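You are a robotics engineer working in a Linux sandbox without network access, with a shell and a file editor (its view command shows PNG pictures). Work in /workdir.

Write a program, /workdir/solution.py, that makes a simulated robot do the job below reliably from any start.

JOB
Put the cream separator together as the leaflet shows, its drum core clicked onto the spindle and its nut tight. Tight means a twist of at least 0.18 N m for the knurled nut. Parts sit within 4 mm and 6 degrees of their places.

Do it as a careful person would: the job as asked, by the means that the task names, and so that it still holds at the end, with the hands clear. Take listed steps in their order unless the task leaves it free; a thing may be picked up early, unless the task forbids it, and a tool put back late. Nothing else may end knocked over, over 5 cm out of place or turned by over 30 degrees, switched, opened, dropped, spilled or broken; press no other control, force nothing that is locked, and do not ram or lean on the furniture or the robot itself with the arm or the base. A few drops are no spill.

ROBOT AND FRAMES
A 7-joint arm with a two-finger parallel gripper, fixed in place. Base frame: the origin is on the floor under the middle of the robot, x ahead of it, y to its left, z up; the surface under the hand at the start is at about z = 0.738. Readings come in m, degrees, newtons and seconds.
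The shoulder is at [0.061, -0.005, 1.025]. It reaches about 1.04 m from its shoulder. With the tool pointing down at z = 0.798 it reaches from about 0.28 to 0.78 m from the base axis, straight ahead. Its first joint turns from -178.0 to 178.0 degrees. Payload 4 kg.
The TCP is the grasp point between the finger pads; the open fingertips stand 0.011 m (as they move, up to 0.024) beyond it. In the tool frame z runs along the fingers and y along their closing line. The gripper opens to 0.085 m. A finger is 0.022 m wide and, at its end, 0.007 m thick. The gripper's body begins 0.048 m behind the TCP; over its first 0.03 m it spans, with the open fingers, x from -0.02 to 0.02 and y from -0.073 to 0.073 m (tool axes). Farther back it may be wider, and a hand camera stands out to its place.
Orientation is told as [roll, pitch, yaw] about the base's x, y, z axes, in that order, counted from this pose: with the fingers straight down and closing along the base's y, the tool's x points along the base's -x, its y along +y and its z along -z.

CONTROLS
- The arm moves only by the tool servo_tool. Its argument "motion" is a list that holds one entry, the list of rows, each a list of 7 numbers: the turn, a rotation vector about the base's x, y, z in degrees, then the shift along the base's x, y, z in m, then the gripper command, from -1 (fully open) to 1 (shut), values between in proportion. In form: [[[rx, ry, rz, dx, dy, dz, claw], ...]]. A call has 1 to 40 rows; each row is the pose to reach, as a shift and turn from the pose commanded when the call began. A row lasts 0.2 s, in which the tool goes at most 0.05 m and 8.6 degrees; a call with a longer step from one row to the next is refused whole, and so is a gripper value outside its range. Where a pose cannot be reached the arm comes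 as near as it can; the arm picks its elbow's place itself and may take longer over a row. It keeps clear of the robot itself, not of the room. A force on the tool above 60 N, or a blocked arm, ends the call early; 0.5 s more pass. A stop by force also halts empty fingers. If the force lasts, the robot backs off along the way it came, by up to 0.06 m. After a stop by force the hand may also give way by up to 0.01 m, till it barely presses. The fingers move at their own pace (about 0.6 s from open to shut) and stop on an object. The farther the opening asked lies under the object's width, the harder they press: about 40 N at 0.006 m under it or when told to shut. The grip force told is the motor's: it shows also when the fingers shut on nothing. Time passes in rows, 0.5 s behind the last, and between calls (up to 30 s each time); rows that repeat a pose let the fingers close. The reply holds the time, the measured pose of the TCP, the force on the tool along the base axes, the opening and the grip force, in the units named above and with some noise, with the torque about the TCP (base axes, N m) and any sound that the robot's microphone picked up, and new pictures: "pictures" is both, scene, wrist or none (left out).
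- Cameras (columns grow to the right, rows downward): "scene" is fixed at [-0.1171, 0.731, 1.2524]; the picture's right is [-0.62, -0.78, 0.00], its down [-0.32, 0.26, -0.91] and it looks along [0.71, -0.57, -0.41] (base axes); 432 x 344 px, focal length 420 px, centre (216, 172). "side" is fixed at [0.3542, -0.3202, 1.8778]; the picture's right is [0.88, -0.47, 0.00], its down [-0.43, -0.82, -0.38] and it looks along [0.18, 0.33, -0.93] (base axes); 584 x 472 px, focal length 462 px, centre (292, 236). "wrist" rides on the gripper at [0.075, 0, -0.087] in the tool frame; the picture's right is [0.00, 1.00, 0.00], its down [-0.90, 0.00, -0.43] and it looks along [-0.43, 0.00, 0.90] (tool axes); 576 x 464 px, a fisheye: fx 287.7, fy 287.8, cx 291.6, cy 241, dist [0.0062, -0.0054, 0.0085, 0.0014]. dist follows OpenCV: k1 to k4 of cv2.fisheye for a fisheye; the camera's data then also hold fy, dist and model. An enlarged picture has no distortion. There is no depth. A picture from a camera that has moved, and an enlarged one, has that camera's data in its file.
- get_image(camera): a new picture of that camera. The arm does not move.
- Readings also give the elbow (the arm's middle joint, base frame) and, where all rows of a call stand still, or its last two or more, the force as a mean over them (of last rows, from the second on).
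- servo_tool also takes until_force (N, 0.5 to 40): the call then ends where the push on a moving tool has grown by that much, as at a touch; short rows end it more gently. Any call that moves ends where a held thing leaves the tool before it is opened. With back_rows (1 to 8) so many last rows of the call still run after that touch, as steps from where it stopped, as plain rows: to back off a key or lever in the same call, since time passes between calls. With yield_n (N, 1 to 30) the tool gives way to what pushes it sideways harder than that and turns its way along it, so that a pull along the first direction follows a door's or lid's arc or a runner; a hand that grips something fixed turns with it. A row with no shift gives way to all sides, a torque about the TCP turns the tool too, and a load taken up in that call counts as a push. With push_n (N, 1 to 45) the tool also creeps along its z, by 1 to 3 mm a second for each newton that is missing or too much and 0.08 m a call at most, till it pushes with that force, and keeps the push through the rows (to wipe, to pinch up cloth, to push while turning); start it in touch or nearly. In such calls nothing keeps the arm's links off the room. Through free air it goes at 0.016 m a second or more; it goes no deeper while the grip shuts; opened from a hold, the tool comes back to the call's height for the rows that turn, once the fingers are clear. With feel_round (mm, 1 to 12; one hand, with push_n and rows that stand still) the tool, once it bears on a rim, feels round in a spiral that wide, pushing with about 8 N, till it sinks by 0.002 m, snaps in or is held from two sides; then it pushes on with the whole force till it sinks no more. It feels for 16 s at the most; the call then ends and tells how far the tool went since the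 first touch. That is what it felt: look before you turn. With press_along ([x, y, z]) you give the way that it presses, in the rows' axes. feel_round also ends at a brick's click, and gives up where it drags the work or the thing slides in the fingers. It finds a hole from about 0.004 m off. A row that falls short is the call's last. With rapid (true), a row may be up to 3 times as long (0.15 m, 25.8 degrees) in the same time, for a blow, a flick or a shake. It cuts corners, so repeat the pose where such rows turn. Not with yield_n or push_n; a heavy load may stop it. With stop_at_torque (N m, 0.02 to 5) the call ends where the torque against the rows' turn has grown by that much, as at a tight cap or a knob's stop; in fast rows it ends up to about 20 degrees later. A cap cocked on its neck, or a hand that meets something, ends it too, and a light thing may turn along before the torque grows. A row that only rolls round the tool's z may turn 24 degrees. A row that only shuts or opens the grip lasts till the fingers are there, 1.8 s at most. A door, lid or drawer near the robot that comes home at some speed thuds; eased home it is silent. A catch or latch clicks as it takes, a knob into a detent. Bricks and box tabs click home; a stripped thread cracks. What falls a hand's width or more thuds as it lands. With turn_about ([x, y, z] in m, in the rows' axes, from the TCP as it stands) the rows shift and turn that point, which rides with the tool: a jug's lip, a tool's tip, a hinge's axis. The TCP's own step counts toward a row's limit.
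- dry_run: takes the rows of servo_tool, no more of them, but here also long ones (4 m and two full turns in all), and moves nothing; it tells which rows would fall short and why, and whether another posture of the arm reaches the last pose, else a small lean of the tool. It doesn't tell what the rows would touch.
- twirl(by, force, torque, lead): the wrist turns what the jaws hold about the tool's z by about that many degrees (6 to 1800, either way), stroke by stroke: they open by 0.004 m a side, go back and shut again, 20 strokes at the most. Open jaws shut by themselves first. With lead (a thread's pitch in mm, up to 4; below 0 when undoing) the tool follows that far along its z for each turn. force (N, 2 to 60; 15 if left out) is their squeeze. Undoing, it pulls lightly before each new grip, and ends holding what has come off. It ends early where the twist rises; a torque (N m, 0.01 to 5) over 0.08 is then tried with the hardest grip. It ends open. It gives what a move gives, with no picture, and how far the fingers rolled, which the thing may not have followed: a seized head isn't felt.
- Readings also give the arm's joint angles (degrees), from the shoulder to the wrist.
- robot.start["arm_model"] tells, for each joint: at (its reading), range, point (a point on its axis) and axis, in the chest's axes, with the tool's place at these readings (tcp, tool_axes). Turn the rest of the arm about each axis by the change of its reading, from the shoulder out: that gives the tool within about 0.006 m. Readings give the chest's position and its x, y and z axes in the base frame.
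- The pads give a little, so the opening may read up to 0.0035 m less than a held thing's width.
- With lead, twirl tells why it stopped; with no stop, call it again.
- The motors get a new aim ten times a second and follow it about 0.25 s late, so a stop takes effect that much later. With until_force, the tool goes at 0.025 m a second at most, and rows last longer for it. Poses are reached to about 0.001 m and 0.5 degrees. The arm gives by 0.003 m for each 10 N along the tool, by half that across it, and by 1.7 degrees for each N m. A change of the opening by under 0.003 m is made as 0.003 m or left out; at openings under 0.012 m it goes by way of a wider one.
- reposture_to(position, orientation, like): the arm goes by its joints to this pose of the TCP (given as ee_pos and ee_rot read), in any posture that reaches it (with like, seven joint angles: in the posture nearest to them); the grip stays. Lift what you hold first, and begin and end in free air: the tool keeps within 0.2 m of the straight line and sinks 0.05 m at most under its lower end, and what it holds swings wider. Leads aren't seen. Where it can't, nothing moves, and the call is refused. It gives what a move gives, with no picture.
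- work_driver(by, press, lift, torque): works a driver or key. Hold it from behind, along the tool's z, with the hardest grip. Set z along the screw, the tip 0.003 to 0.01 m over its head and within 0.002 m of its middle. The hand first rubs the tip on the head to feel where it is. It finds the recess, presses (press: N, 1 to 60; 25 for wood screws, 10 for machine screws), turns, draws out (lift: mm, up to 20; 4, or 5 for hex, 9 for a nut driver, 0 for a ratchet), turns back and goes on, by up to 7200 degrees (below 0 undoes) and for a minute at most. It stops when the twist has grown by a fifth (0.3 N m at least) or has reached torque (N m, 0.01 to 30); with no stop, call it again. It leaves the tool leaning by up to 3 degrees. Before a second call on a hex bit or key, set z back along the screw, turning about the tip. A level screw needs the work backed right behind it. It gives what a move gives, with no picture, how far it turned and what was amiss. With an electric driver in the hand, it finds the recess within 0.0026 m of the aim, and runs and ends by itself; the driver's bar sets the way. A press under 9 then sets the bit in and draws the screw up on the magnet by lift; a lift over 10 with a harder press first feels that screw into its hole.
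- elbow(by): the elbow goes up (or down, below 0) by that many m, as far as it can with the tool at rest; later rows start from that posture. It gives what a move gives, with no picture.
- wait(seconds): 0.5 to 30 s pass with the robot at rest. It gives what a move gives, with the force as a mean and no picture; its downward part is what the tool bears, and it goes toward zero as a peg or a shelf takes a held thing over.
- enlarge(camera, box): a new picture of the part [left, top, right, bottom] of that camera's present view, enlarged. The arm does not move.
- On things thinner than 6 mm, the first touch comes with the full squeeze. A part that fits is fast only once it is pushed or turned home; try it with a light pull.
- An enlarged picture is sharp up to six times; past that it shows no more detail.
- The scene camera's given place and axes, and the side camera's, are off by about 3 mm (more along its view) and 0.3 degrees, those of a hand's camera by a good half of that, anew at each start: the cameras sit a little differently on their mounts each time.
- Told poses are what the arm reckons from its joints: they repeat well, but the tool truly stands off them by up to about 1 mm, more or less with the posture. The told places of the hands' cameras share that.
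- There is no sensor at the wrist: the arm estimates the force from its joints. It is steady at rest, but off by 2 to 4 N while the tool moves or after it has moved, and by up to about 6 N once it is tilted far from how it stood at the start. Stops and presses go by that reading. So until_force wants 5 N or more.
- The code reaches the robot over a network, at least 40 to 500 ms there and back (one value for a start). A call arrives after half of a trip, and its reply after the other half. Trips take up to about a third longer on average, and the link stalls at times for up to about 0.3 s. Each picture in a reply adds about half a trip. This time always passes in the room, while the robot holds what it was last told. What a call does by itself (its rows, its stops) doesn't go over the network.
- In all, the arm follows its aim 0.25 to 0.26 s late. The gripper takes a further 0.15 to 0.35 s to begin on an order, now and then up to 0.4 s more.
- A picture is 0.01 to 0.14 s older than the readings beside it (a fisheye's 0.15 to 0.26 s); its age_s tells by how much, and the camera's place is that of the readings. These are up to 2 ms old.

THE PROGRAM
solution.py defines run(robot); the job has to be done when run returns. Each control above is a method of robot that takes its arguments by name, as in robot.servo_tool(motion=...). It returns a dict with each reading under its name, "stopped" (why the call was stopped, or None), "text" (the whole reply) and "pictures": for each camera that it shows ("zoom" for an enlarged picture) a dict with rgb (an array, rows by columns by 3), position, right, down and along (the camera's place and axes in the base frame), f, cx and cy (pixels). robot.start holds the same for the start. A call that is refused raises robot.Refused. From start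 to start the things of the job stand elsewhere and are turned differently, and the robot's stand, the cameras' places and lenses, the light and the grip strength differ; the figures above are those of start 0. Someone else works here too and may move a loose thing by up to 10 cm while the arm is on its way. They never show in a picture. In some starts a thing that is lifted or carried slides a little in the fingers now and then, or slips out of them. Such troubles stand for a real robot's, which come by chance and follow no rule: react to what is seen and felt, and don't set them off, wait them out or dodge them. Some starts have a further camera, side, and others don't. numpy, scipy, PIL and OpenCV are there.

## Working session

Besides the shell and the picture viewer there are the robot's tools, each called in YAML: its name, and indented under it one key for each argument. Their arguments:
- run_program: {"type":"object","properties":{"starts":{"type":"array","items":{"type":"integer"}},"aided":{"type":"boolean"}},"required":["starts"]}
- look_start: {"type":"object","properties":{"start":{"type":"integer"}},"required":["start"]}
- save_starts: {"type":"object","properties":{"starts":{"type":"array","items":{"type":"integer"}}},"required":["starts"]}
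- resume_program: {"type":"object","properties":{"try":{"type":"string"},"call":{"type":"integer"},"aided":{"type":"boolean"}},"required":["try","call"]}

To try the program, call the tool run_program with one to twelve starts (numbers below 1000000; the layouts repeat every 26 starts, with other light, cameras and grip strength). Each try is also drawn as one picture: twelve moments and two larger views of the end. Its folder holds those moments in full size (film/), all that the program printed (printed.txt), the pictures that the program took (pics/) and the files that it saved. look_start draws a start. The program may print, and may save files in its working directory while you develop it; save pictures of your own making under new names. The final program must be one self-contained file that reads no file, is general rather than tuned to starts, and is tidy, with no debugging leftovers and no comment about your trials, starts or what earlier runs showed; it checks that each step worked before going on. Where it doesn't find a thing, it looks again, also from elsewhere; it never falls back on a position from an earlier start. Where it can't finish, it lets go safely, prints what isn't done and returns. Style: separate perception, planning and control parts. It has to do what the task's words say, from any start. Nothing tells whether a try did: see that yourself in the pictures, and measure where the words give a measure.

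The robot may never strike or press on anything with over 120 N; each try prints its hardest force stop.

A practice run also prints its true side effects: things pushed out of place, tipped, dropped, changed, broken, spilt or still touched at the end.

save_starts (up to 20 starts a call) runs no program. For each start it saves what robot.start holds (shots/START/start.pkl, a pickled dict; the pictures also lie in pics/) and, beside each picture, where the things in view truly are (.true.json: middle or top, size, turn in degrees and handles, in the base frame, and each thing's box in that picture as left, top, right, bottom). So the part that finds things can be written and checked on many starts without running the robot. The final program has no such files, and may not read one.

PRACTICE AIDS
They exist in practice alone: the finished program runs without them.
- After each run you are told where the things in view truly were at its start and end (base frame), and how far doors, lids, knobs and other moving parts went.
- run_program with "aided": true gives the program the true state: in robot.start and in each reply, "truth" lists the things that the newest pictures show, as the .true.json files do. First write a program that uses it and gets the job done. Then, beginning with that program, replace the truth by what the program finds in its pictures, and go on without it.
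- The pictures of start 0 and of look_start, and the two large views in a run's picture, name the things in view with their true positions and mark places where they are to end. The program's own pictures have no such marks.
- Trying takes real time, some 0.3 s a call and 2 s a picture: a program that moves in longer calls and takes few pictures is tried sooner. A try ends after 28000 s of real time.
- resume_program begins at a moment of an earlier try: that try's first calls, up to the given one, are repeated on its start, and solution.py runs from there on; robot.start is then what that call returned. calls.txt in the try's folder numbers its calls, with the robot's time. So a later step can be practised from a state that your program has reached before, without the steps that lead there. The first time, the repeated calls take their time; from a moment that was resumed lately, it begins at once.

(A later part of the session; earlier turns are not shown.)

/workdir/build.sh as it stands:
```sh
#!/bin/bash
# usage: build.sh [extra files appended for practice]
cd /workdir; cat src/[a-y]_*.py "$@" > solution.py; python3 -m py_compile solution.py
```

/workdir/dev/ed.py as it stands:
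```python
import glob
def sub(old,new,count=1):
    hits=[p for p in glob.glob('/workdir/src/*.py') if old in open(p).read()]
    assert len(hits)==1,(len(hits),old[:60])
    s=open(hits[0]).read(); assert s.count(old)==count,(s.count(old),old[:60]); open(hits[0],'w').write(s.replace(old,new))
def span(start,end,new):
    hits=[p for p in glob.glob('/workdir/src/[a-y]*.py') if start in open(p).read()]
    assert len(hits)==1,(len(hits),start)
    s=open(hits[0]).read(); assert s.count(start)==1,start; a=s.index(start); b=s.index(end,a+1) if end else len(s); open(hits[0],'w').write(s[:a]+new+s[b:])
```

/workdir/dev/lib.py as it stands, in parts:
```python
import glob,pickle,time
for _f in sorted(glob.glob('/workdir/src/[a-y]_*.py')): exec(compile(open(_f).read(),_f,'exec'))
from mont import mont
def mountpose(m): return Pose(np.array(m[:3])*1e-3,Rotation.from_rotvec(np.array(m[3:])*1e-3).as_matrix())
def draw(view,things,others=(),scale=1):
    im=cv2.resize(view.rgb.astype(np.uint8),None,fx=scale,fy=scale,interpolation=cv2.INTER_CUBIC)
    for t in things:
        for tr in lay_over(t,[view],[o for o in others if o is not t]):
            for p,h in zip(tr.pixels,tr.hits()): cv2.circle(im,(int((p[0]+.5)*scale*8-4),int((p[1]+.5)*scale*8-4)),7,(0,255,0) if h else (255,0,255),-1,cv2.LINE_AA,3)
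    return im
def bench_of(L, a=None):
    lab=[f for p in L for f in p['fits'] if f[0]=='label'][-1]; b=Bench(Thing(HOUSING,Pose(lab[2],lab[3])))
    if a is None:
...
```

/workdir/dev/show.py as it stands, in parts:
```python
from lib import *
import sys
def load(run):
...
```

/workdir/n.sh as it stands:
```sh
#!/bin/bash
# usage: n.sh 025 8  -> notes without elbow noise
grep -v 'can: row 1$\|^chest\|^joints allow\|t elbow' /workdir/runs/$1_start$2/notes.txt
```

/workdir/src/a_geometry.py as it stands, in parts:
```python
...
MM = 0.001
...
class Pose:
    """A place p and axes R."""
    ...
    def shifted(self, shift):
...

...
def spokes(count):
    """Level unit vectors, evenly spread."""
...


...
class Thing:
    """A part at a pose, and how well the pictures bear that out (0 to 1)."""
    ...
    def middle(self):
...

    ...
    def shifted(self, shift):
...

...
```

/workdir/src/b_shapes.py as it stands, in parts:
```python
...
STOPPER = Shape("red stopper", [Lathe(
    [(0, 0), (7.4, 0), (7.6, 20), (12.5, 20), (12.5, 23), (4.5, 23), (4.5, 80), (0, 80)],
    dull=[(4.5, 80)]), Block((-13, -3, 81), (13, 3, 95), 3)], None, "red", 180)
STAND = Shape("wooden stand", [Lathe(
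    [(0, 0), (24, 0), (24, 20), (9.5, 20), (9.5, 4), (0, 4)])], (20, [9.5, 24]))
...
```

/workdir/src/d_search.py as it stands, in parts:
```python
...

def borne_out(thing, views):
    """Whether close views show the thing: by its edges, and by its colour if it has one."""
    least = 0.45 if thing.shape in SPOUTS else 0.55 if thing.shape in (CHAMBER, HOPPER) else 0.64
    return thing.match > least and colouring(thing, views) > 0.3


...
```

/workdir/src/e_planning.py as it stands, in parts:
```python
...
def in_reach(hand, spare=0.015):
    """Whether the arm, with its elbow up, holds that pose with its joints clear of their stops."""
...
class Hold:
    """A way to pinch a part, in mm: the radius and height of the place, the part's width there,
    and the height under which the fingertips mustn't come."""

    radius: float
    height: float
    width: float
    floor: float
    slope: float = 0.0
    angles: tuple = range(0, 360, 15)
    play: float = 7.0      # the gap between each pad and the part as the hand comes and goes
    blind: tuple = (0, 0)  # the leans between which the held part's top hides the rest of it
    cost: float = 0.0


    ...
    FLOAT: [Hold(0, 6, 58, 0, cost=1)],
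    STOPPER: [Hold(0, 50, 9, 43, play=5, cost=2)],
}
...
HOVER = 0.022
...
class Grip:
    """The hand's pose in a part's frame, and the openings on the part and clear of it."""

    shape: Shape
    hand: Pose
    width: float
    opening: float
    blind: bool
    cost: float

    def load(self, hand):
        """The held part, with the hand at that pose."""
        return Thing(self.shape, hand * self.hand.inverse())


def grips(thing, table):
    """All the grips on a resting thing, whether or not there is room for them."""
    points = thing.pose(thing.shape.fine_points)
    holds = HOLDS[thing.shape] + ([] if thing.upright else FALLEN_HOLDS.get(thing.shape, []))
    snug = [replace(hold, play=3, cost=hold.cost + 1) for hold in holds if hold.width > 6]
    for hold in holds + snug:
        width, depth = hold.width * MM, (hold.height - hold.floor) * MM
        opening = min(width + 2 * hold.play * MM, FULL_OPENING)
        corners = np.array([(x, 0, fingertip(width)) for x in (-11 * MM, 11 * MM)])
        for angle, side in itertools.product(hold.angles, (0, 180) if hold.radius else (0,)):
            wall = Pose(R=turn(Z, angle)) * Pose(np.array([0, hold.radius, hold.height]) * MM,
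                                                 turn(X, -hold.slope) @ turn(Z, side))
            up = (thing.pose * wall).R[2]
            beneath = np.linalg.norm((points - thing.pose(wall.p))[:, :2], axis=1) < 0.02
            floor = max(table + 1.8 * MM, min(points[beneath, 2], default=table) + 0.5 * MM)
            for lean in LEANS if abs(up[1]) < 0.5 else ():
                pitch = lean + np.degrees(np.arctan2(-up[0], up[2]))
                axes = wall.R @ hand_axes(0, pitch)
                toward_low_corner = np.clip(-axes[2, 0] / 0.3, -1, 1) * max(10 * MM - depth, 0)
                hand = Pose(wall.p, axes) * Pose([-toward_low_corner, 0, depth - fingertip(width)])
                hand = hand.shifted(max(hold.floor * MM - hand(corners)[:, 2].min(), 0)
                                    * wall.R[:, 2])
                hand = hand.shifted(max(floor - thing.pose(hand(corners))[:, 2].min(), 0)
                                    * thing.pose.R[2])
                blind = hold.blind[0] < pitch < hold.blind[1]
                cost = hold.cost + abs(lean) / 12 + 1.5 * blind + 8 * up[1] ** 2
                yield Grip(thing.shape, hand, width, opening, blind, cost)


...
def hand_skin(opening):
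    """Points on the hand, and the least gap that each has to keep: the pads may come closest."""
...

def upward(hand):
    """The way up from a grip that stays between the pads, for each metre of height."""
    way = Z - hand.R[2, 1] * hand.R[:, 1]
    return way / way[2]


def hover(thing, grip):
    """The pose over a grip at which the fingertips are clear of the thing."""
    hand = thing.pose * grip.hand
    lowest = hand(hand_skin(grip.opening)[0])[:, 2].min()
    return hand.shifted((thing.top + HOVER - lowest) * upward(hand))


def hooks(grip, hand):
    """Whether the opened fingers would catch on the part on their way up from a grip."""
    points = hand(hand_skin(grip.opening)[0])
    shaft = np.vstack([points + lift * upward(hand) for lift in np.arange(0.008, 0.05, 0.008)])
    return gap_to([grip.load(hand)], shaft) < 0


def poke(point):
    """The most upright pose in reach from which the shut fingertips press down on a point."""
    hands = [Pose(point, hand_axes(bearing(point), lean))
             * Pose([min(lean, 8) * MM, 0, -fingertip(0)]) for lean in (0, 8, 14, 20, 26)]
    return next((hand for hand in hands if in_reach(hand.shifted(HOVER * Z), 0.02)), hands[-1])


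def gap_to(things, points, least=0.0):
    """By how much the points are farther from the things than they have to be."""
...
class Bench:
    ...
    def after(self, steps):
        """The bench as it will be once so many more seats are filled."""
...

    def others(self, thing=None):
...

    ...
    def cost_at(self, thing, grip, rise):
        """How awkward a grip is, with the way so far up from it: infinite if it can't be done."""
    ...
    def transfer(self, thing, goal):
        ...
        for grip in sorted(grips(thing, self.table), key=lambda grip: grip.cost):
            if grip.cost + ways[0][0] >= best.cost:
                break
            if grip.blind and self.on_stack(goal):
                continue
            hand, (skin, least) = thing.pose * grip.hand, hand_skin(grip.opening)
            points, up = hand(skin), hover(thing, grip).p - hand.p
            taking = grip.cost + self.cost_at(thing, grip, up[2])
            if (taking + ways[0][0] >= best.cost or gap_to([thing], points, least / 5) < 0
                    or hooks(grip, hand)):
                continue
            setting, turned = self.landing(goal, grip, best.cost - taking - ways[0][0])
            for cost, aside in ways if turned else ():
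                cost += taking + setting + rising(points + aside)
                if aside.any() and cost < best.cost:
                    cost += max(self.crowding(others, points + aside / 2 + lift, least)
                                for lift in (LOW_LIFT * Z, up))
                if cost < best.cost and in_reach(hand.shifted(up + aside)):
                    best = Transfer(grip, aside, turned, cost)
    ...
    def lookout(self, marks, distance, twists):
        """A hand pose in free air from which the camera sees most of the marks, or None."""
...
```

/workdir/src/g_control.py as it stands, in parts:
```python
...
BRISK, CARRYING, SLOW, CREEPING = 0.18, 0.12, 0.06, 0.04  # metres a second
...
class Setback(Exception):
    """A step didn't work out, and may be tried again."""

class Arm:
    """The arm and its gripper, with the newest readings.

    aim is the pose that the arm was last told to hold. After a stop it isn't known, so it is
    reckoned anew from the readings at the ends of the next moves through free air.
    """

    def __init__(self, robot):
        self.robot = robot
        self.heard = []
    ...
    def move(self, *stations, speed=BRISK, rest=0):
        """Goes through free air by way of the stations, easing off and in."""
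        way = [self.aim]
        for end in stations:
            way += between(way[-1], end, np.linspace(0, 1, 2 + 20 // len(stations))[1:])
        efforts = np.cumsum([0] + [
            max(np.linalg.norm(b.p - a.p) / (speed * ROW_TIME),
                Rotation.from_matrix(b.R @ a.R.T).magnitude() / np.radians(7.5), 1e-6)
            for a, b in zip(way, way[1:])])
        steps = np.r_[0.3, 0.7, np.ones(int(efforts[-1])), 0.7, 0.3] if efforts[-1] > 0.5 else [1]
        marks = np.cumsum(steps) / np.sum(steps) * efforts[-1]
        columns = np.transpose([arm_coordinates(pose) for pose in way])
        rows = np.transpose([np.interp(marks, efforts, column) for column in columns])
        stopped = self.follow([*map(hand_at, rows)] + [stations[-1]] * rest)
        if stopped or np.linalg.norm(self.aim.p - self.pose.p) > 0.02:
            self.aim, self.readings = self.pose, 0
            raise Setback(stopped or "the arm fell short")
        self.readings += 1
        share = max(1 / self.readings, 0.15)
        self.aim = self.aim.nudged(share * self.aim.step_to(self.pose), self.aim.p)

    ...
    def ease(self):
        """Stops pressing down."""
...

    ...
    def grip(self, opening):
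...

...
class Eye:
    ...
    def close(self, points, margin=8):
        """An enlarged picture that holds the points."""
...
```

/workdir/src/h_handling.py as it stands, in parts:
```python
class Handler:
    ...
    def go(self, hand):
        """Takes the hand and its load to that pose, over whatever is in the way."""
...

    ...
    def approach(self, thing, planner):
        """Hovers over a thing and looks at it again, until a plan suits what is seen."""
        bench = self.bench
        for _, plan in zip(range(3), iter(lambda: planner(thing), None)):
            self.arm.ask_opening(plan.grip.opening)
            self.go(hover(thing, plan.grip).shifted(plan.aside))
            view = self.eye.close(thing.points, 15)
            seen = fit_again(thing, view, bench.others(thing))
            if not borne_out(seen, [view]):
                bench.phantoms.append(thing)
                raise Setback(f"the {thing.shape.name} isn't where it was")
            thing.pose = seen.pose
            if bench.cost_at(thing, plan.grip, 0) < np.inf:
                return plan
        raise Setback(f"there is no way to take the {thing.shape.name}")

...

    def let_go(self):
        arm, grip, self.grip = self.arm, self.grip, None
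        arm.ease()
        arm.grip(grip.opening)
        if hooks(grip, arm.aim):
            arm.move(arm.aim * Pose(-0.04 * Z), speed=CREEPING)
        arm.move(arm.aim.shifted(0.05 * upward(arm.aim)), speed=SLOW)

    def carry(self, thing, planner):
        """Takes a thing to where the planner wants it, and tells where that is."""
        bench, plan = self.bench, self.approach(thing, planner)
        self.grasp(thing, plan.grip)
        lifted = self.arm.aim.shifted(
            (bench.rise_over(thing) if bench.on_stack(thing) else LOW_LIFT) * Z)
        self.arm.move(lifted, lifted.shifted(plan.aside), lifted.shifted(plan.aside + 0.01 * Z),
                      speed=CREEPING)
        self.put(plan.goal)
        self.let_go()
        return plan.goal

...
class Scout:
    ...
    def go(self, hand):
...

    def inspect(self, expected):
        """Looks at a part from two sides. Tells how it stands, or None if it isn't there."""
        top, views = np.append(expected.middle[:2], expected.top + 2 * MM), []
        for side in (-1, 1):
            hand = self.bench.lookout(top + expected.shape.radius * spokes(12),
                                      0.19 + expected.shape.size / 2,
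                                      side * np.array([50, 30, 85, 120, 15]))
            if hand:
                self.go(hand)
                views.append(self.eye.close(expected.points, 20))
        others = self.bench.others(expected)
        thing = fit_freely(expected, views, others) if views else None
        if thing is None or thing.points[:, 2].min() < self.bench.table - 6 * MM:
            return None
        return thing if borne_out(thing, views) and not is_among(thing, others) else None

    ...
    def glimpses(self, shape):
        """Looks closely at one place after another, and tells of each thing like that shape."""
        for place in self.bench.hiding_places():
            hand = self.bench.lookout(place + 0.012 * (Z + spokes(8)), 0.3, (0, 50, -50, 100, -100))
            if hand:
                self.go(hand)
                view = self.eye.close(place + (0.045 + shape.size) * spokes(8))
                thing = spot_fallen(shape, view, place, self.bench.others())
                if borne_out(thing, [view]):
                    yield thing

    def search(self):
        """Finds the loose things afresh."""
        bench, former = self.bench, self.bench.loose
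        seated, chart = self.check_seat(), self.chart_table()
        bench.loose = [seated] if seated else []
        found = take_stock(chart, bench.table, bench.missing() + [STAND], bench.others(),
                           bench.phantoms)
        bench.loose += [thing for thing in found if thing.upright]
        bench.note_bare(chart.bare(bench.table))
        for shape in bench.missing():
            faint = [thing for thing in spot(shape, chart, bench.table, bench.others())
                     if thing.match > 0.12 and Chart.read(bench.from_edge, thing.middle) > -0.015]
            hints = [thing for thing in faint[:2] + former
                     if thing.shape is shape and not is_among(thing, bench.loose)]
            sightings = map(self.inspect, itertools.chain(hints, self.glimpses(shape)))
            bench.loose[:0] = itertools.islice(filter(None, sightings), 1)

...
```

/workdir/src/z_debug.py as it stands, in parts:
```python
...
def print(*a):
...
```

```bash
cd /workdir; ./n.sh 041 31 | grep -v '^    t' | cut -c1-190 | head -24;  ./n.sh 041 31 | grep -A1 SHORT | grep '^    t' | cut -c1-100; cd dev; cat > _t.py <<'E'
from show import *
L=load('036_start31'); b=bench_of(L); L=load('041_start31')
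b=b.after(11); b.loose=[t for t in b.loose if t.shape is STAND]
f=[f for p in L for f in p['fits'] if f[0]=='insp' and f[1]=='red stopper' and f[4]>.8][0]
t=Thing(STOPPER,Pose(f[2],f[3])); b.loose.insert(0,t)
pickle.dump((f[2],f[3]),open('/tmp/st.pkl','wb'))
print(np.round(t.pose.R,2))
c=Counter()
for g in grips(t,b.table):
    h=t.pose*g.hand; skin,least=hand_skin(g.opening)
    why='blind' if g.blind else 'reach' if not in_reach(h) else 'cost' if b.cost_at(t,g,.05)==np.inf else 'self' if gap_to([t],h(skin),least/5)<0 else 'hooks' if hooks(g,h) else 'ok'
    c[(round(g.width*1e3),why)]+=1
print(c)
E
python3 _t.py
```

```text
  insp red stopper 0 [1.3 2.2 -5.1] tilt 9.29 yaw -14.25 m 0.36 cpu 1.84
stock 2 stand 560,215 0.66 cpu 4.63
  hunt red stopper 10 [430.5 352.0 992.5] [407.5 373.0 995.1] tilt 22.99 m 0.46 cpu 5.94
  hunt red stopper 11 [459.0 392.5 975.6] [415.8 362.6 995.8] tilt 39.69 m 0.77 cpu 6.27
  insp red stopper 12 [-0.6 -0.4 2.3] tilt 39.59 yaw 1.57 m 0.85 cpu 0.99
  tube 14 0.24 m 0.79
  tube 15 0.15 m 0.64
  insp milk hopper 16 [-1.0 0.9 -0.1] tilt 0.27 yaw -0.00 m 0.87 cpu 0.15
plan red stopper n 12 None cpu 0.69
stopover red stopper tilt 39.59 None cpu 34.56
!! Setback: there is no way to take the red stopper.
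  insp red stopper 18 [2.3 0.9 -2.9] tilt 11.23 yaw -11.11 m 0.38 cpu 1.77
stock 20 stand 560,214 0.65 cpu 4.46
  SHORT [87.0 17.1 -20.8 126.4 52.6 27.9 -81.3]  row 10 (row 10: the arm would meet the robot's body; short by 0.02 m and 1.0 degrees)
!! Setback: the arm fell short.
  insp red stopper 28 [-1.3 0.4 -7.0] tilt 1.28 yaw 35.92 m 0.33 cpu 1.70
stock 30 stand 560,214 0.67 cpu 4.45
  hunt red stopper 38 [430.5 352.0 992.5] [410.0 372.5 995.6] tilt 20.94 m 0.56 cpu 5.55
  hunt red stopper 39 [459.0 392.5 975.6] [410.6 370.3 998.3] tilt 21.12 m 0.61 cpu 5.54
  hunt red stopper 40 [382.5 365.5 972.6] [416.8 363.2 994.2] tilt 40.64 m 0.71 cpu 5.56
  insp red stopper 41 [-1.6 -1.6 3.6] tilt 39.64 yaw -2.51 m 0.87 cpu 0.72
  tube 43 0.26 m 0.75
  tube 44 0.18 m 0.67
  insp milk hopper 45 [-0.6 1.0 0.1] tilt 0.17 yaw -0.00 m 0.87 cpu 0.15
    t 953.60 n 19  p [38.9 412.3 899.0] err [231.1 56.9 0.5] F [0.4 0.3 2.6] w 85.2  
[[ 0.98 -0.15  0.13]
 [ 0.2   0.76 -0.62]
 [-0.01  0.64  0.77]]
Counter({(9, 'cost'): 276, (9, 'reach'): 112, (32, 'cost'): 38, (9, 'hooks'): 18, (32, 'reach'): 16, (9, 'self'): 14, (32, 'blind'): 6})
```

```bash
cd /workdir/dev && cat > _e.py <<'E'
from ed import *
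span('def hooks(grip, hand):','def poke(point):','')
sub('''            if (taking + ways[0][0] >= best.cost or gap_to([thing], points, least / 5) < 0
                    or hooks(grip, hand)):
''','''            if taking + ways[0][0] >= best.cost or gap_to([thing], points, least / 5) < 0:
''')
span('    def let_go(self):','    def carry(','''    def let_go(self):
        arm, grip, self.grip = self.arm, self.grip, None
        arm.ease()
        arm.grip(grip.opening)
        arm.move(arm.aim.shifted(0.05 * upward(arm.aim, grip.endwise)), speed=SLOW)

''')
span('def upward(hand):','def hover(','''def upward(hand, endwise=False):
    """The way up from a grip, for each metre of height: between the pads, or along the fingers."""
    way = -hand.R[:, 2] if endwise else Z - hand.R[2, 1] * hand.R[:, 1]
    return way / max(way[2], 0.7)


''')
sub('(thing.top + HOVER - lowest) * upward(hand))','(thing.top + HOVER - lowest) * upward(hand, grip.endwise))')
sub('''    blind: tuple = (0, 0)  # the leans between which the held part's top hides the rest of it
''','''    blind: tuple = (0, 0)  # the leans between which the held part's top hides the rest of it
    endwise: bool = False  # whether the part overhangs the fingers, so that they have to draw back
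''')
sub('Hold(0, 50, 9, 43, play=5, cost=2)','Hold(0, 50, 9, 43, play=5, endwise=True, cost=2)')
sub('''    blind: bool
    cost: float
''','''    blind: bool
    endwise: bool
    cost: float
''')
sub('opening, blind, cost)','opening, blind, hold.endwise, cost)')
sub('''class Arm:
''','''class OutOfReach(Setback):
    """The arm couldn't take a pose."""


class Arm:
''')
sub('''raise Setback(stopped or "the arm fell short")''','''raise Setback(stopped) if stopped else OutOfReach("the arm fell short")''')
span('    def inspect(self, expected):','        others = self.bench.others(expected)','''    def go_over(self, marks, distance, twists):
        """Takes the camera to where it sees the marks. Tells whether it got there."""
        hand = self.bench.lookout(marks, distance, twists)
        with contextlib.suppress(OutOfReach):
            if hand:
                self.go(hand)
                return True
        return False

    def inspect(self, expected):
        """Looks at a part from two sides. Tells how it stands, or None if it isn't there."""
        shape, twists = expected.shape, np.array([50, 30, 85, 120, 15])
        rim = np.append(expected.middle[:2], expected.top + 2 * MM) + shape.radius * spokes(12)
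        views = [self.eye.close(expected.points, 20) for side in (-1, 1)
                 if self.go_over(rim, 0.19 + shape.size / 2, side * twists)]
''')
sub('''            hand = self.bench.lookout(place + 0.012 * (Z + spokes(8)), 0.3, (0, 50, -50, 100, -100))
            if hand:
                self.go(hand)
''','''            if self.go_over(place + 0.012 * (Z + spokes(8)), 0.3, (0, 50, -50, 100, -100)):
''')
sub('for thing in faint[:2] + former','for thing in former + faint[:2]')
E
python3 _e.py; python3 cont.py 036_start31 11 1 432 348
```

```text
(no output)
```

resume_program:
  try: "036_start31"
  call: 336

```text
start 31: the program ran to its end; ended at 1134 s after 167 calls; force stops 0; side effects: none; picture: runs/042_start31/film.png
truly, at the start (base frame, m): cone disc middle [0.38, 0.197, 0.755], turned 150.0 degrees; cone disc middle [0.497, 0.168, 0.755], turned -44.0 degrees; cone disc middle [0.597, 0.04, 0.755], turned 37.0 degrees; drum hood middle [0.265, 0.271, 0.774], turned 94.0 degrees; milk spout middle [0.131, 0.414, 0.756], turned 146.0 degrees; cream spout middle [0.793, 0.136, 0.756], turned 48.0 degrees; float chamber middle [0.272, 0.546, 0.776], turned 141.0 degrees; orange float middle [0.293, 0.387, 0.753], turned -43.0 degrees; milk hopper middle [0.024, 0.66, 0.779], turned 38.0 degrees; red stopper middle [0.659, 0.236, 0.789], turned -39.0 degrees; drum core middle [0.539, 0.331, 0.786], turned -101.0 degrees; knurled nut middle [0.619, 0.168, 0.746], turned -81.0 degrees
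truly, at the end (base frame, m): milk spout middle [0.382, 0.428, 0.845], turned 146.0 degrees; cream spout middle [0.434, 0.392, 0.871], turned -34.0 degrees; float chamber middle [0.407, 0.411, 0.917], turned 77.0 degrees; orange float middle [0.408, 0.412, 0.931], turned -118.0 degrees; milk hopper middle [0.407, 0.412, 0.986], turned 22.0 degrees; red stopper middle [0.225, 0.521, 0.75], turned 172.0 degrees; separator leaflet middle [0.321, 0.749, 0.872], turned -35.0 degrees
Setback: the arm fell short.
Setback: stopped in row 13: the held thing left the tool; the commanded pose is now the measured one.
Setback: the red stopper isn't where it was.
gave up
```

resume_program:
  try: "040_start31"
  call: 397

```text
start 31: the program ran to its end; ended at 1089 s after 99 calls; force stops 0; side effects: none; picture: runs/043_start31/film.png
truly, at the start (base frame, m): cone disc middle [0.38, 0.197, 0.755], turned 150.0 degrees; cone disc middle [0.497, 0.168, 0.755], turned -44.0 degrees; cone disc middle [0.597, 0.04, 0.755], turned 37.0 degrees; drum hood middle [0.265, 0.271, 0.774], turned 94.0 degrees; milk spout middle [0.131, 0.414, 0.756], turned 146.0 degrees; cream spout middle [0.793, 0.136, 0.756], turned 48.0 degrees; float chamber middle [0.272, 0.546, 0.776], turned 141.0 degrees; orange float middle [0.293, 0.387, 0.753], turned -43.0 degrees; milk hopper middle [0.024, 0.66, 0.779], turned 38.0 degrees; red stopper middle [0.659, 0.236, 0.789], turned -39.0 degrees; drum core middle [0.539, 0.331, 0.786], turned -101.0 degrees; knurled nut middle [0.619, 0.168, 0.746], turned -81.0 degrees
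truly, at the end (base frame, m): milk spout middle [0.382, 0.428, 0.845], turned 146.0 degrees; cream spout middle [0.434, 0.392, 0.871], turned -34.0 degrees; float chamber middle [0.408, 0.411, 0.917], turned 77.0 degrees; orange float middle [0.408, 0.411, 0.931], turned -119.0 degrees; milk hopper middle [0.144, 0.529, 0.779], turned 24.0 degrees; red stopper middle [0.162, 0.523, 0.765], turned -175.0 degrees; wiring chart middle [0.674, 0.523, 0.862], turned 146.0 degrees
The orange float has shifted, and is fitted anew.
steps done
```

```bash
cd /workdir; ./n.sh 042 31 | grep -v '^    t\|hunt' | cut -c1-190 | head -34; ./n.sh 042 31 | grep -B2 -A1 'SHORT\|thing left' | grep '^    t' | cut -c1-110; echo; ./n.sh 043 31 | grep -v '^    t' | cut -c1-170
```

```text
  insp red stopper 0 [-1.1 4.4 -20.9] tilt 7.92 yaw -12.77 m 0.30 cpu 1.57
stock 2 stand 560,215 0.65 cpu 4.05
  insp red stopper 12 [-0.3 -1.2 4.4] tilt 40.10 yaw -1.16 m 0.90 cpu 0.73
  tube 14 0.28 m 0.67
  tube 15 0.18 m 0.61
  insp milk hopper 16 [-0.7 1.4 -0.2] tilt 0.25 yaw 0.00 m 0.90 cpu 0.14
stopover red stopper tilt 40.10 r0.51 tw55 lean10 -> r0.54 tw57 lean50 [198.5 516.8 788.8] tilt 0.00 w 9.00 cost 3.27 cpu 3.82
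  seen 18 [-0.2 0.7 0.0] -0.20 m 0.80
  held 19 [-0.6 -0.0 0.3] [-0.4 -2.3 0.4] m 0.79
plan red stopper n 12 r0.54 tw58 lean0 -> r0.54 tw6 lean0 aside [0.0 0.0 0.0] cost 0.24 cpu 0.08
  SHORT [109.7 60.1 22.6 56.8 11.0 96.8 45.0]  row 5 (row 5: the arm would meet the robot's body; short by 0.022 m and 2.0 degrees)
!! Setback: the arm fell short.
  insp red stopper 20 [4.4 -1.3 1.2] tilt 12.47 yaw 0.46 m 0.33 cpu 1.50
stock 22 stand 560,215 0.64 stopper 175,474 0.46 cpu 5.46
  insp red stopper 30 [1.2 6.7 6.6] tilt 4.52 yaw 0.54 m 0.23 cpu 1.37
  insp red stopper 32 [-0.8 -0.2 3.0] tilt 96.26 yaw 0.00 m 0.73 cpu 1.68
  tube 34 0.25 m 0.77
  tube 35 0.11 m 0.67
  peer 36 [-0.2 1.2 0.0]
  insp milk hopper 37 [-0.9 1.3 -0.4] tilt 0.14 yaw -0.00 m 0.91 cpu 0.15
stopover red stopper tilt 96.26 r0.46 tw74 lean1 -> r0.52 tw-0 lean1 [204.9 540.9 751.4] tilt 96.26 w 32.00 cost 1.43 cpu 11.91
  seen 39 [0.5 0.3 0.0] -0.21 m 0.81
!! Setback: stopped in row 13: the held thing left the tool; the commanded pose is now the measured one.
  insp red stopper 40 [4.4 1.0 -8.0] tilt 10.87 yaw 42.14 m 0.29 cpu 1.56
stock 42 stand 560,214 0.66 stopper 232,569 0.49 cpu 5.36
  insp red stopper 50 [-0.2 -0.8 1.4] tilt 94.60 yaw -2.04 m 0.76 cpu 0.57
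  tube 52 0.35 m 0.79
  tube 53 -0.01 m 0.55
  peer 54 [-0.2 1.2 0.0]
  insp milk hopper 55 [-0.7 1.2 -0.4] tilt 0.04 yaw -0.00 m 0.91 cpu 0.13
stopover red stopper tilt 94.60 r0.54 tw9 lean9 -> r0.56 tw-61 lean9 [204.9 540.9 755.7] tilt 94.60 w 9.00 cost 4.24 cpu 5.93
  seen 57 [-0.3 -0.1 0.0] -0.11 m 0.55
!! Setback: the red stopper isn't where it was.
!! gave up
    t 899.40 n 9  p [155.8 563.2 855.9] err [1.1 -1.1 0.3] F [-0.4 -0.4 -2.9] w 19.2  
    t 901.40 n 18  p [102.3 495.2 881.1] err [-96.2 -21.6 -0.5] F [0.0 0.4 -2.5] w 46.4  
    t 1030.00 n 1  p [242.0 418.7 765.8] err [0.2 0.4 0.6] F [0.7 0.1 0.6] w 32.0  
    t 1032.40 n 9  p [222.1 421.8 787.5] err [0.1 0.2 0.3] F [-1.2 0.3 0.3] w 32.0  
    t 1035.50 n 15  p [195.8 500.2 803.2] err [1.2 -3.3 13.2] F [0.1 0.5 1.2] w 9.6 stopped in row 13: the hel
    t 1037.50 n 7  p [195.3 500.3 833.8] err [-0.5 0.1 0.6] F [1.0 0.6 0.4] w 0.0  

  insp red stopper 0 [3.3 4.2 -3.3] tilt 0.81 yaw -39.91 m 0.41 cpu 1.82
stock 2 stand 560,214 0.60 cpu 4.16
  hunt red stopper 10 [430.5 352.0 992.5] [420.0 425.1 1010.8] tilt 28.19 m 0.28 cpu 5.45
  hunt red stopper 11 [459.0 392.5 975.6] [431.2 416.9 972.5] tilt 91.11 m 0.69 cpu 5.39
  insp red stopper 12 [-1.4 -2.3 6.2] tilt 92.01 yaw -0.27 m 0.74 cpu 0.86
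  tube 14 0.45 m 0.73
  tube 15 0.20 m 0.62
  peer 16 [0.8 -6.8 0.0]
!! The orange float has shifted, and is fitted anew.
  insp milk hopper 17 [7.5 5.6 4.9] tilt 7.15 yaw -0.05 m 0.64 cpu 0.76
stopover milk hopper tilt 7.15 r0.57 tw30 lean10 -> r0.51 tw-14 lean15 [143.7 528.4 778.9] tilt 0.00 w 3.00 cost 0.38 cpu 0.48
  seen 19 [-0.1 0.8 -0.1] 0.00 m 0.64
  held 20 [-1.6 0.4 1.3] [0.1 0.3 -0.0] m 0.79
  insp orange float 21 [0.1 0.8 0.5] tilt 0.33 yaw 0.00 m 0.96 cpu 0.11
  tube 23 0.26 m 0.82
  tube 24 0.17 m 0.59
  insp float chamber 25 [0.1 0.1 0.4] tilt 0.07 yaw -0.00 m 0.92 cpu 0.14
plan orange float n 10 r0.53 tw-24 lean38 -> r0.53 tw-24 lean38 aside [0.0 0.0 0.0] cost 8.12 cpu 1.67
  seen 27 [0.0 -0.0 0.0] 0.00 m 1.00
  held 28 [-0.8 0.3 0.2] [-0.0 0.2 -0.0] m 1.00
  insp orange float 29 [0.3 0.5 0.2] tilt 0.35 yaw 0.00 m 0.94 cpu 0.10
!! steps done
```

```bash
cd /workdir/dev && cat > _e.py <<'E'
from ed import *
sub('def borne_out(thing, views):','def borne_out(thing, views, slack=0.0):')
sub('return thing.match > least and','return thing.match > least - slack and')
sub('if not borne_out(seen, [view]):','if not borne_out(seen, [view], slack=0 if thing.upright else 0.15):')
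E
python3 _e.py; cd ..; ./build.sh src/z_debug.py
```

```text
(no output)
```

run_program:
  starts: [35,36,37,38,39,40]

```text
start 35: the program ran to its end; ended at 898 s after 386 calls; force stops 0; side effects: none; picture: runs/044_start35/film.png
truly, at the start (base frame, m): cone disc middle [0.567, 0.389, 0.748], turned -110.0 degrees; cone disc middle [0.482, 0.292, 0.748], turned 172.0 degrees; cone disc middle [0.7, 0.291, 0.748], turned 32.0 degrees; drum hood middle [0.367, 0.292, 0.767], turned -19.0 degrees; milk spout middle [0.162, 0.342, 0.749], turned 177.0 degrees; cream spout middle [0.786, 0.476, 0.749], turned 10.0 degrees; float chamber middle [0.228, 0.541, 0.769], turned -11.0 degrees; orange float middle [0.313, 0.395, 0.746], turned -3.0 degrees; milk hopper middle [0.03, 0.547, 0.772], turned -5.0 degrees; red stopper middle [0.483, 0.413, 0.782], turned -92.0 degrees; drum core middle [0.594, 0.545, 0.779], turned -154.0 degrees; knurled nut middle [0.83, 0.292, 0.739], turned 32.0 degrees
truly, at the end (base frame, m): cone disc middle [0.424, 0.488, 0.859], turned -98.0 degrees; cone disc middle [0.425, 0.488, 0.847], turned -161.0 degrees; cone disc middle [0.425, 0.489, 0.835], turned 55.0 degrees; drum hood middle [0.424, 0.488, 0.853], turned -15.0 degrees; milk spout middle [0.393, 0.491, 0.838], turned 175.0 degrees; cream spout middle [0.456, 0.485, 0.864], turned -5.0 degrees; float chamber middle [0.425, 0.488, 0.91], turned 29.0 degrees; orange float middle [0.425, 0.488, 0.924], turned 67.0 degrees; milk hopper middle [0.424, 0.488, 0.979], turned -23.0 degrees; red stopper middle [0.424, 0.489, 0.993], turned -5.0 degrees; drum core middle [0.424, 0.488, 0.857], turned -129.0 degrees; knurled nut middle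 [0.424, 0.488, 0.894], turned 64.0 degrees
Setback: stopped in row 6: the held thing left the tool; the commanded pose is now the measured one.
The cream separator is put together.

start 36: the program ran to its end; ended at 1176 s after 484 calls; force stops 0; side effects: none; picture: runs/044_start36/film.png
truly, at the start (base frame, m): cone disc middle [0.477, 0.114, 0.754], turned -89.0 degrees; cone disc middle [0.575, 0.011, 0.754], turned 62.0 degrees; cone disc middle [0.736, -0.13, 0.754], turned 119.0 degrees; drum hood middle [0.399, 0.198, 0.773], turned 65.0 degrees; milk spout middle [0.123, 0.429, 0.755], turned 165.0 degrees; cream spout middle [0.77, 0.115, 0.755], turned -35.0 degrees; float chamber middle [0.402, 0.469, 0.775], turned -49.0 degrees; orange float middle [0.326, 0.329, 0.752], turned -27.0 degrees; milk hopper middle [0.255, 0.596, 0.778], turned -43.0 degrees; red stopper middle [0.655, 0.307, 0.788], turned 99.0 degrees; drum core middle [0.587, 0.225, 0.785], turned -109.0 degrees; knurled nut middle [0.685, -0.008, 0.745], turned -84.0 degrees
truly, at the end (base frame, m): cone disc middle [0.495, 0.331, 0.841], turned -62.0 degrees; cone disc middle [0.495, 0.331, 0.865], turned 106.0 degrees; cone disc middle [0.495, 0.331, 0.853], turned 134.0 degrees; drum hood middle [0.495, 0.33, 0.86], turned 79.0 degrees; milk spout middle [0.472, 0.353, 0.844], turned 134.0 degrees; cream spout middle [0.517, 0.308, 0.87], turned -46.0 degrees; float chamber middle [0.495, 0.331, 0.916], turned -124.0 degrees; orange float middle [0.495, 0.331, 0.93], turned -58.0 degrees; milk hopper middle [0.494, 0.331, 0.985], turned -75.0 degrees; red stopper middle [0.494, 0.332, 0.999], turned -46.0 degrees; drum core middle [0.495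, 0.331, 0.864], turned -95.0 degrees; knurled nut middle [0.495, 0.331, 0.9], turned -53.0 degrees
The cream spout has shifted, and is fitted anew.
The cream separator is put together.

start 37: the program ran to its end; ended at 844 s after 374 calls; force stops 0; side effects: none; picture: runs/044_start37/film.png
truly, at the start (base frame, m): cone disc middle [0.718, 0.158, 0.746], turned -46.0 degrees; cone disc middle [0.514, 0.064, 0.746], turned 2.0 degrees; cone disc middle [0.559, -0.044, 0.746], turned 174.0 degrees; drum hood middle [0.358, 0.324, 0.765], turned 66.0 degrees; milk spout middle [0.261, 0.513, 0.747], turned 123.0 degrees; cream spout middle [0.8, -0.006, 0.747], turned -55.0 degrees; float chamber middle [0.499, 0.503, 0.767], turned -59.0 degrees; orange float middle [0.562, 0.194, 0.744], turned -25.0 degrees; milk hopper middle [0.371, 0.699, 0.77], turned -56.0 degrees; red stopper middle [0.718, -0.11, 0.78], turned 61.0 degrees; drum core middle [0.64, 0.267, 0.777], turned -64.0 degrees; knurled nut middle [0.598, -0.119, 0.737], turned 10.0 degrees
truly, at the end (base frame, m): cone disc middle [0.538, 0.36, 0.857], turned 29.0 degrees; cone disc middle [0.538, 0.36, 0.845], turned 14.0 degrees; cone disc middle [0.537, 0.36, 0.833], turned -151.0 degrees; drum hood middle [0.538, 0.36, 0.851], turned 51.0 degrees; milk spout middle [0.52, 0.388, 0.836], turned 121.0 degrees; cream spout middle [0.553, 0.333, 0.862], turned -60.0 degrees; float chamber middle [0.537, 0.36, 0.908], turned -119.0 degrees; orange float middle [0.537, 0.36, 0.922], turned 4.0 degrees; milk hopper middle [0.537, 0.36, 0.977], turned -44.0 degrees; red stopper middle [0.538, 0.361, 0.991], turned 120.0 degrees; drum core middle [0.537, 0.36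, 0.855], turned -19.0 degrees; knurled nut middle [0.537, 0.36, 0.892], turned 53.0 degrees
Setback: stopped in row 10: the held thing left the tool; the commanded pose is now the measured one.
The cream separator is put together.

start 38: the program ran to its end; ended at 982 s after 437 calls; force stops 0; side effects: none; picture: runs/044_start38/film.png
truly, at the start (base frame, m): cone disc middle [0.454, 0.318, 0.752], turned -53.0 degrees; cone disc middle [0.52, 0.405, 0.752], turned -26.0 degrees; cone disc middle [0.611, 0.22, 0.752], turned 2.0 degrees; drum hood middle [0.27, 0.394, 0.771], turned -21.0 degrees; milk spout middle [0.089, 0.478, 0.753], turned 159.0 degrees; cream spout middle [0.742, 0.408, 0.753], turned -23.0 degrees; float chamber middle [0.249, 0.65, 0.773], turned -34.0 degrees; orange float middle [0.311, 0.5, 0.75], turned -40.0 degrees; milk hopper middle [0.087, 0.737, 0.776], turned -30.0 degrees; red stopper middle [0.551, 0.275, 0.786], turned 77.0 degrees; drum core middle [0.572, 0.489, 0.783], turned -28.0 degrees; knurled nut middle [0.795, 0.22, 0.743], turned -97.0 degrees
truly, at the end (base frame, m): cone disc middle [0.417, 0.531, 0.851], turned -38.0 degrees; cone disc middle [0.417, 0.531, 0.863], turned -13.0 degrees; drum hood middle [0.417, 0.531, 0.858], turned -21.0 degrees; milk spout middle [0.39, 0.546, 0.842], turned 150.0 degrees; cream spout middle [0.444, 0.515, 0.868], turned -30.0 degrees; float chamber middle [0.416, 0.531, 0.914], turned -94.0 degrees; orange float middle [0.416, 0.531, 0.928], turned -25.0 degrees; milk hopper middle [0.417, 0.531, 0.983], turned -34.0 degrees; red stopper middle [0.417, 0.531, 0.997], turned 150.0 degrees; drum core middle [0.416, 0.531, 0.862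], turned -13.0 degrees
Setback: stopped in row 6: the held thing left the tool; the commanded pose is now the measured one.
Setback: the knurled nut isn't where it was.
Setback: the arm fell short.
The cream separator is put together.

start 39: the program ran to its end; ended at 1236 s after 557 calls; force stops 0; side effects: none; picture: runs/044_start39/film.png
truly, at the start (base frame, m): cone disc middle [0.626, 0.129, 0.75], turned -69.0 degrees; cone disc middle [0.608, -0.037, 0.75], turned -59.0 degrees; cone disc middle [0.659, -0.158, 0.75], turned 38.0 degrees; drum hood middle [0.469, 0.122, 0.77], turned 164.0 degrees; milk spout middle [0.396, 0.379, 0.751], turned 122.0 degrees; cream spout middle [0.848, -0.074, 0.751], turned 60.0 degrees; float chamber middle [0.535, 0.463, 0.771], turned -145.0 degrees; orange float middle [0.54, 0.268, 0.748], turned -53.0 degrees; milk hopper middle [0.391, 0.649, 0.774], turned 14.0 degrees; red stopper middle [0.74, -0.202, 0.784], turned -71.0 degrees; drum core middle [0.769, 0.171, 0.782], turned -158.0 degrees; knurled nut middle [0.567, 0.053, 0.741], turned 161.0 degrees
truly, at the end (base frame, m): cone disc middle [0.647, 0.263, 0.837], turned -97.0 degrees; cone disc middle [0.646, 0.263, 0.849], turned -42.0 degrees; cone disc middle [0.645, 0.263, 0.861], turned 69.0 degrees; drum hood middle [0.646, 0.263, 0.856], turned 166.0 degrees; milk spout middle [0.629, 0.29, 0.84], turned 122.0 degrees; cream spout middle [0.664, 0.238, 0.866], turned -57.0 degrees; float chamber middle [0.646, 0.264, 0.912], turned -111.0 degrees; orange float middle [0.647, 0.261, 0.926], turned -37.0 degrees; milk hopper middle [0.646, 0.263, 0.981], turned -16.0 degrees; red stopper middle [0.646,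 0.263, 0.995], turned -58.0 degrees; drum core middle [0.646, 0.263, 0.86], turned -111.0 degrees; knurled nut middle [0.646, 0.263, 0.896], turned 160.0 degrees
The orange float has shifted, and is fitted anew.
Setback: stopped in row 17: the held thing left the tool; the commanded pose is now the measured one.
Setback: stopped in row 10: the held thing left the tool; the commanded pose is now the measured one.
The cream separator is put together.

start 40: the program ran to its end; ended at 932 s after 416 calls; force stops 0; side effects: none; picture: runs/044_start40/film.png
truly, at the start (base frame, m): cone disc middle [0.533, 0.17, 0.764], turned -39.0 degrees; cone disc middle [0.645, 0.119, 0.764], turned 143.0 degrees; cone disc middle [0.751, 0.038, 0.764], turned -121.0 degrees; drum hood middle [0.434, 0.235, 0.783], turned 111.0 degrees; milk spout middle [0.258, 0.384, 0.765], turned 147.0 degrees; cream spout middle [0.824, 0.247, 0.765], turned 121.0 degrees; float chamber middle [0.378, 0.54, 0.785], turned -55.0 degrees; orange float middle [0.445, 0.367, 0.762], turned -29.0 degrees; milk hopper middle [0.149, 0.6, 0.788], turned 61.0 degrees; red stopper middle [0.66, 0.378, 0.798], turned -93.0 degrees; drum core middle [0.605, 0.273, 0.795], turned -125.0 degrees; knurled nut middle [0.88, 0.02, 0.755], turned -120.0 degrees
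truly, at the end (base frame, m): cone disc middle [0.547, 0.394, 0.851], turned -13.0 degrees; cone disc middle [0.547, 0.394, 0.863], turned 169.0 degrees; cone disc middle [0.547, 0.394, 0.875], turned -81.0 degrees; drum hood middle [0.546, 0.394, 0.87], turned 120.0 degrees; milk spout middle [0.521, 0.412, 0.854], turned 145.0 degrees; cream spout middle [0.573, 0.376, 0.88], turned -35.0 degrees; float chamber middle [0.547, 0.394, 0.926], turned -135.0 degrees; orange float middle [0.546, 0.394, 0.94], turned -20.0 degrees; milk hopper middle [0.547, 0.394, 0.995], turned 13.0 degrees; red stopper middle [0.547, 0.395, 1.009], turned -35.0 degrees; drum core middle [0.546, 0.394, 0.874], turned -115.0 degrees; knurled nut middle [0.546, 0.394, 0.91], turned -92.0 degrees
Setback: the cream spout doesn't sit as it should.
The cream separator is put together.
```

```bash
cd /workdir; cat > r.sh <<'E'
#!/bin/bash
# usage: r.sh 044 [before] [after] -> context of each trouble
for d in /workdir/runs/$1_start*; do s=${d##*start}; echo "== $s $(grep '^housing' $d/notes.txt | cut -d']' -f2)"; /workdir/n.sh $1 $s | grep -v '^    t\|put together\|^stock\|^end' | sed 's/ cpu .*//; s/ aside \[0.0 0.0 0.0\]//; s/; the commanded.*//' | grep -B${2:-3} -A${3:-0} '^!!' | cut -c1-140; done
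E
chmod +x r.sh; ./r.sh 044 3 0
```

```text
== 35  -95.00 0.81 1.00
  insp cone disc 35 [-0.4 0.4 0.7] tilt 0.06 yaw 0.00 m 0.93
plan drum hood n 5 r0.42 tw1 lean0 -> r0.61 tw2 lean0 cost 0.00
  seen 37 [0.2 -0.0 0.0] 0.00 m 0.92
!! Setback: stopped in row 6: the held thing left the tool
== 36  -136.00 0.83 1.00
  insp milk hopper 64 [0.5 1.2 -0.4] tilt 0.19 yaw -0.00 m 0.97
  tube 66 0.66 m 0.60
  tube 67 5.76 m 0.67
!! The cream spout has shifted, and is fitted anew.
== 37  -150.00 1.06 1.00
  insp cone disc 27 [0.2 0.1 0.4] tilt 0.60 yaw 0.00 m 0.94
plan cone disc n 3 r0.46 tw7 lean0 -> r0.60 tw-7 lean0 cost 0.01
  seen 29 [-0.9 1.1 0.0] 0.00 m 0.90
!! Setback: stopped in row 10: the held thing left the tool
== 38  -120.00 1.13 1.00
  insp cone disc 31 [-0.0 0.3 1.6] tilt 0.41 yaw 0.00 m 0.90
plan cone disc n 4 r0.61 tw3 lean0 -> r0.64 tw4 lean0 cost 0.00
  seen 33 [0.6 -1.5 0.0] 0.00 m 0.91
!! Setback: stopped in row 6: the held thing left the tool
--
  insp drum hood 50 [0.1 1.0 0.5] tilt 0.16 yaw -0.00 m 0.92
plan knurled nut n 6 r0.77 tw-2 lean20 -> r0.64 tw4 lean20 cost 1.67
  seen 52 [-4.6 -1.4 0.0] 0.00 m 0.05
!! Setback: the knurled nut isn't where it was.
--
  insp orange float 83 [-0.9 0.1 0.9] tilt 0.35 yaw 0.00 m 0.98
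plan milk hopper n 11 r0.69 tw-38 lean14 -> r0.63 tw-4 lean14 cost 0.57
  SHORT [17.7 85.5 -139.2 78.5 -85.0 -110.5 175.2]  row 2 (row 2: joint 7 at its end (1 is at the shoulder); short by 0.019 m and 0.0 degree
!! Setback: the arm fell short.
== 39  -148.00 1.05 1.00
  tube 75 -0.26 m 0.38
  tube 76 1.31 m 0.28
  peer 77 [-2.8 2.3 0.0]
!! The orange float has shifted, and is fitted anew.
--
  insp milk hopper 99 [-0.1 1.2 -0.3] tilt 0.19 yaw 0.00 m 0.96
plan red stopper n 12 r0.71 tw34 lean20 -> r0.64 tw8 lean20 cost 1.75
  seen 101 [-1.1 0.7 0.0] 1.91 m 0.97
!! Setback: stopped in row 17: the held thing left the tool
--
  insp milk hopper 117 [-0.2 1.1 -0.2] tilt 0.13 yaw 0.00 m 0.96
stopover red stopper tilt 94.33 r0.67 tw-47 lean10 -> r0.53 tw-60 lean10 [595.0 -0.0 745.7] tilt 94.33 w 9.00 cost 5.82
  seen 119 [-1.4 0.9 0.0] 0.07 m 0.67
!! Setback: stopped in row 10: the held thing left the tool
== 40  -125.00 0.94 1.00
  seen 55 [0.7 -0.1 -0.2] -0.68 m 0.84
  held 56 [-34.4 -116.7 -1.6] [-26.8 3.8 145.0] m 0.67
  insp cream spout 57 [-0.2 -0.5 0.2] tilt 0.22 yaw 146.62 m 0.83
!! Setback: the cream spout doesn't sit as it should.
```

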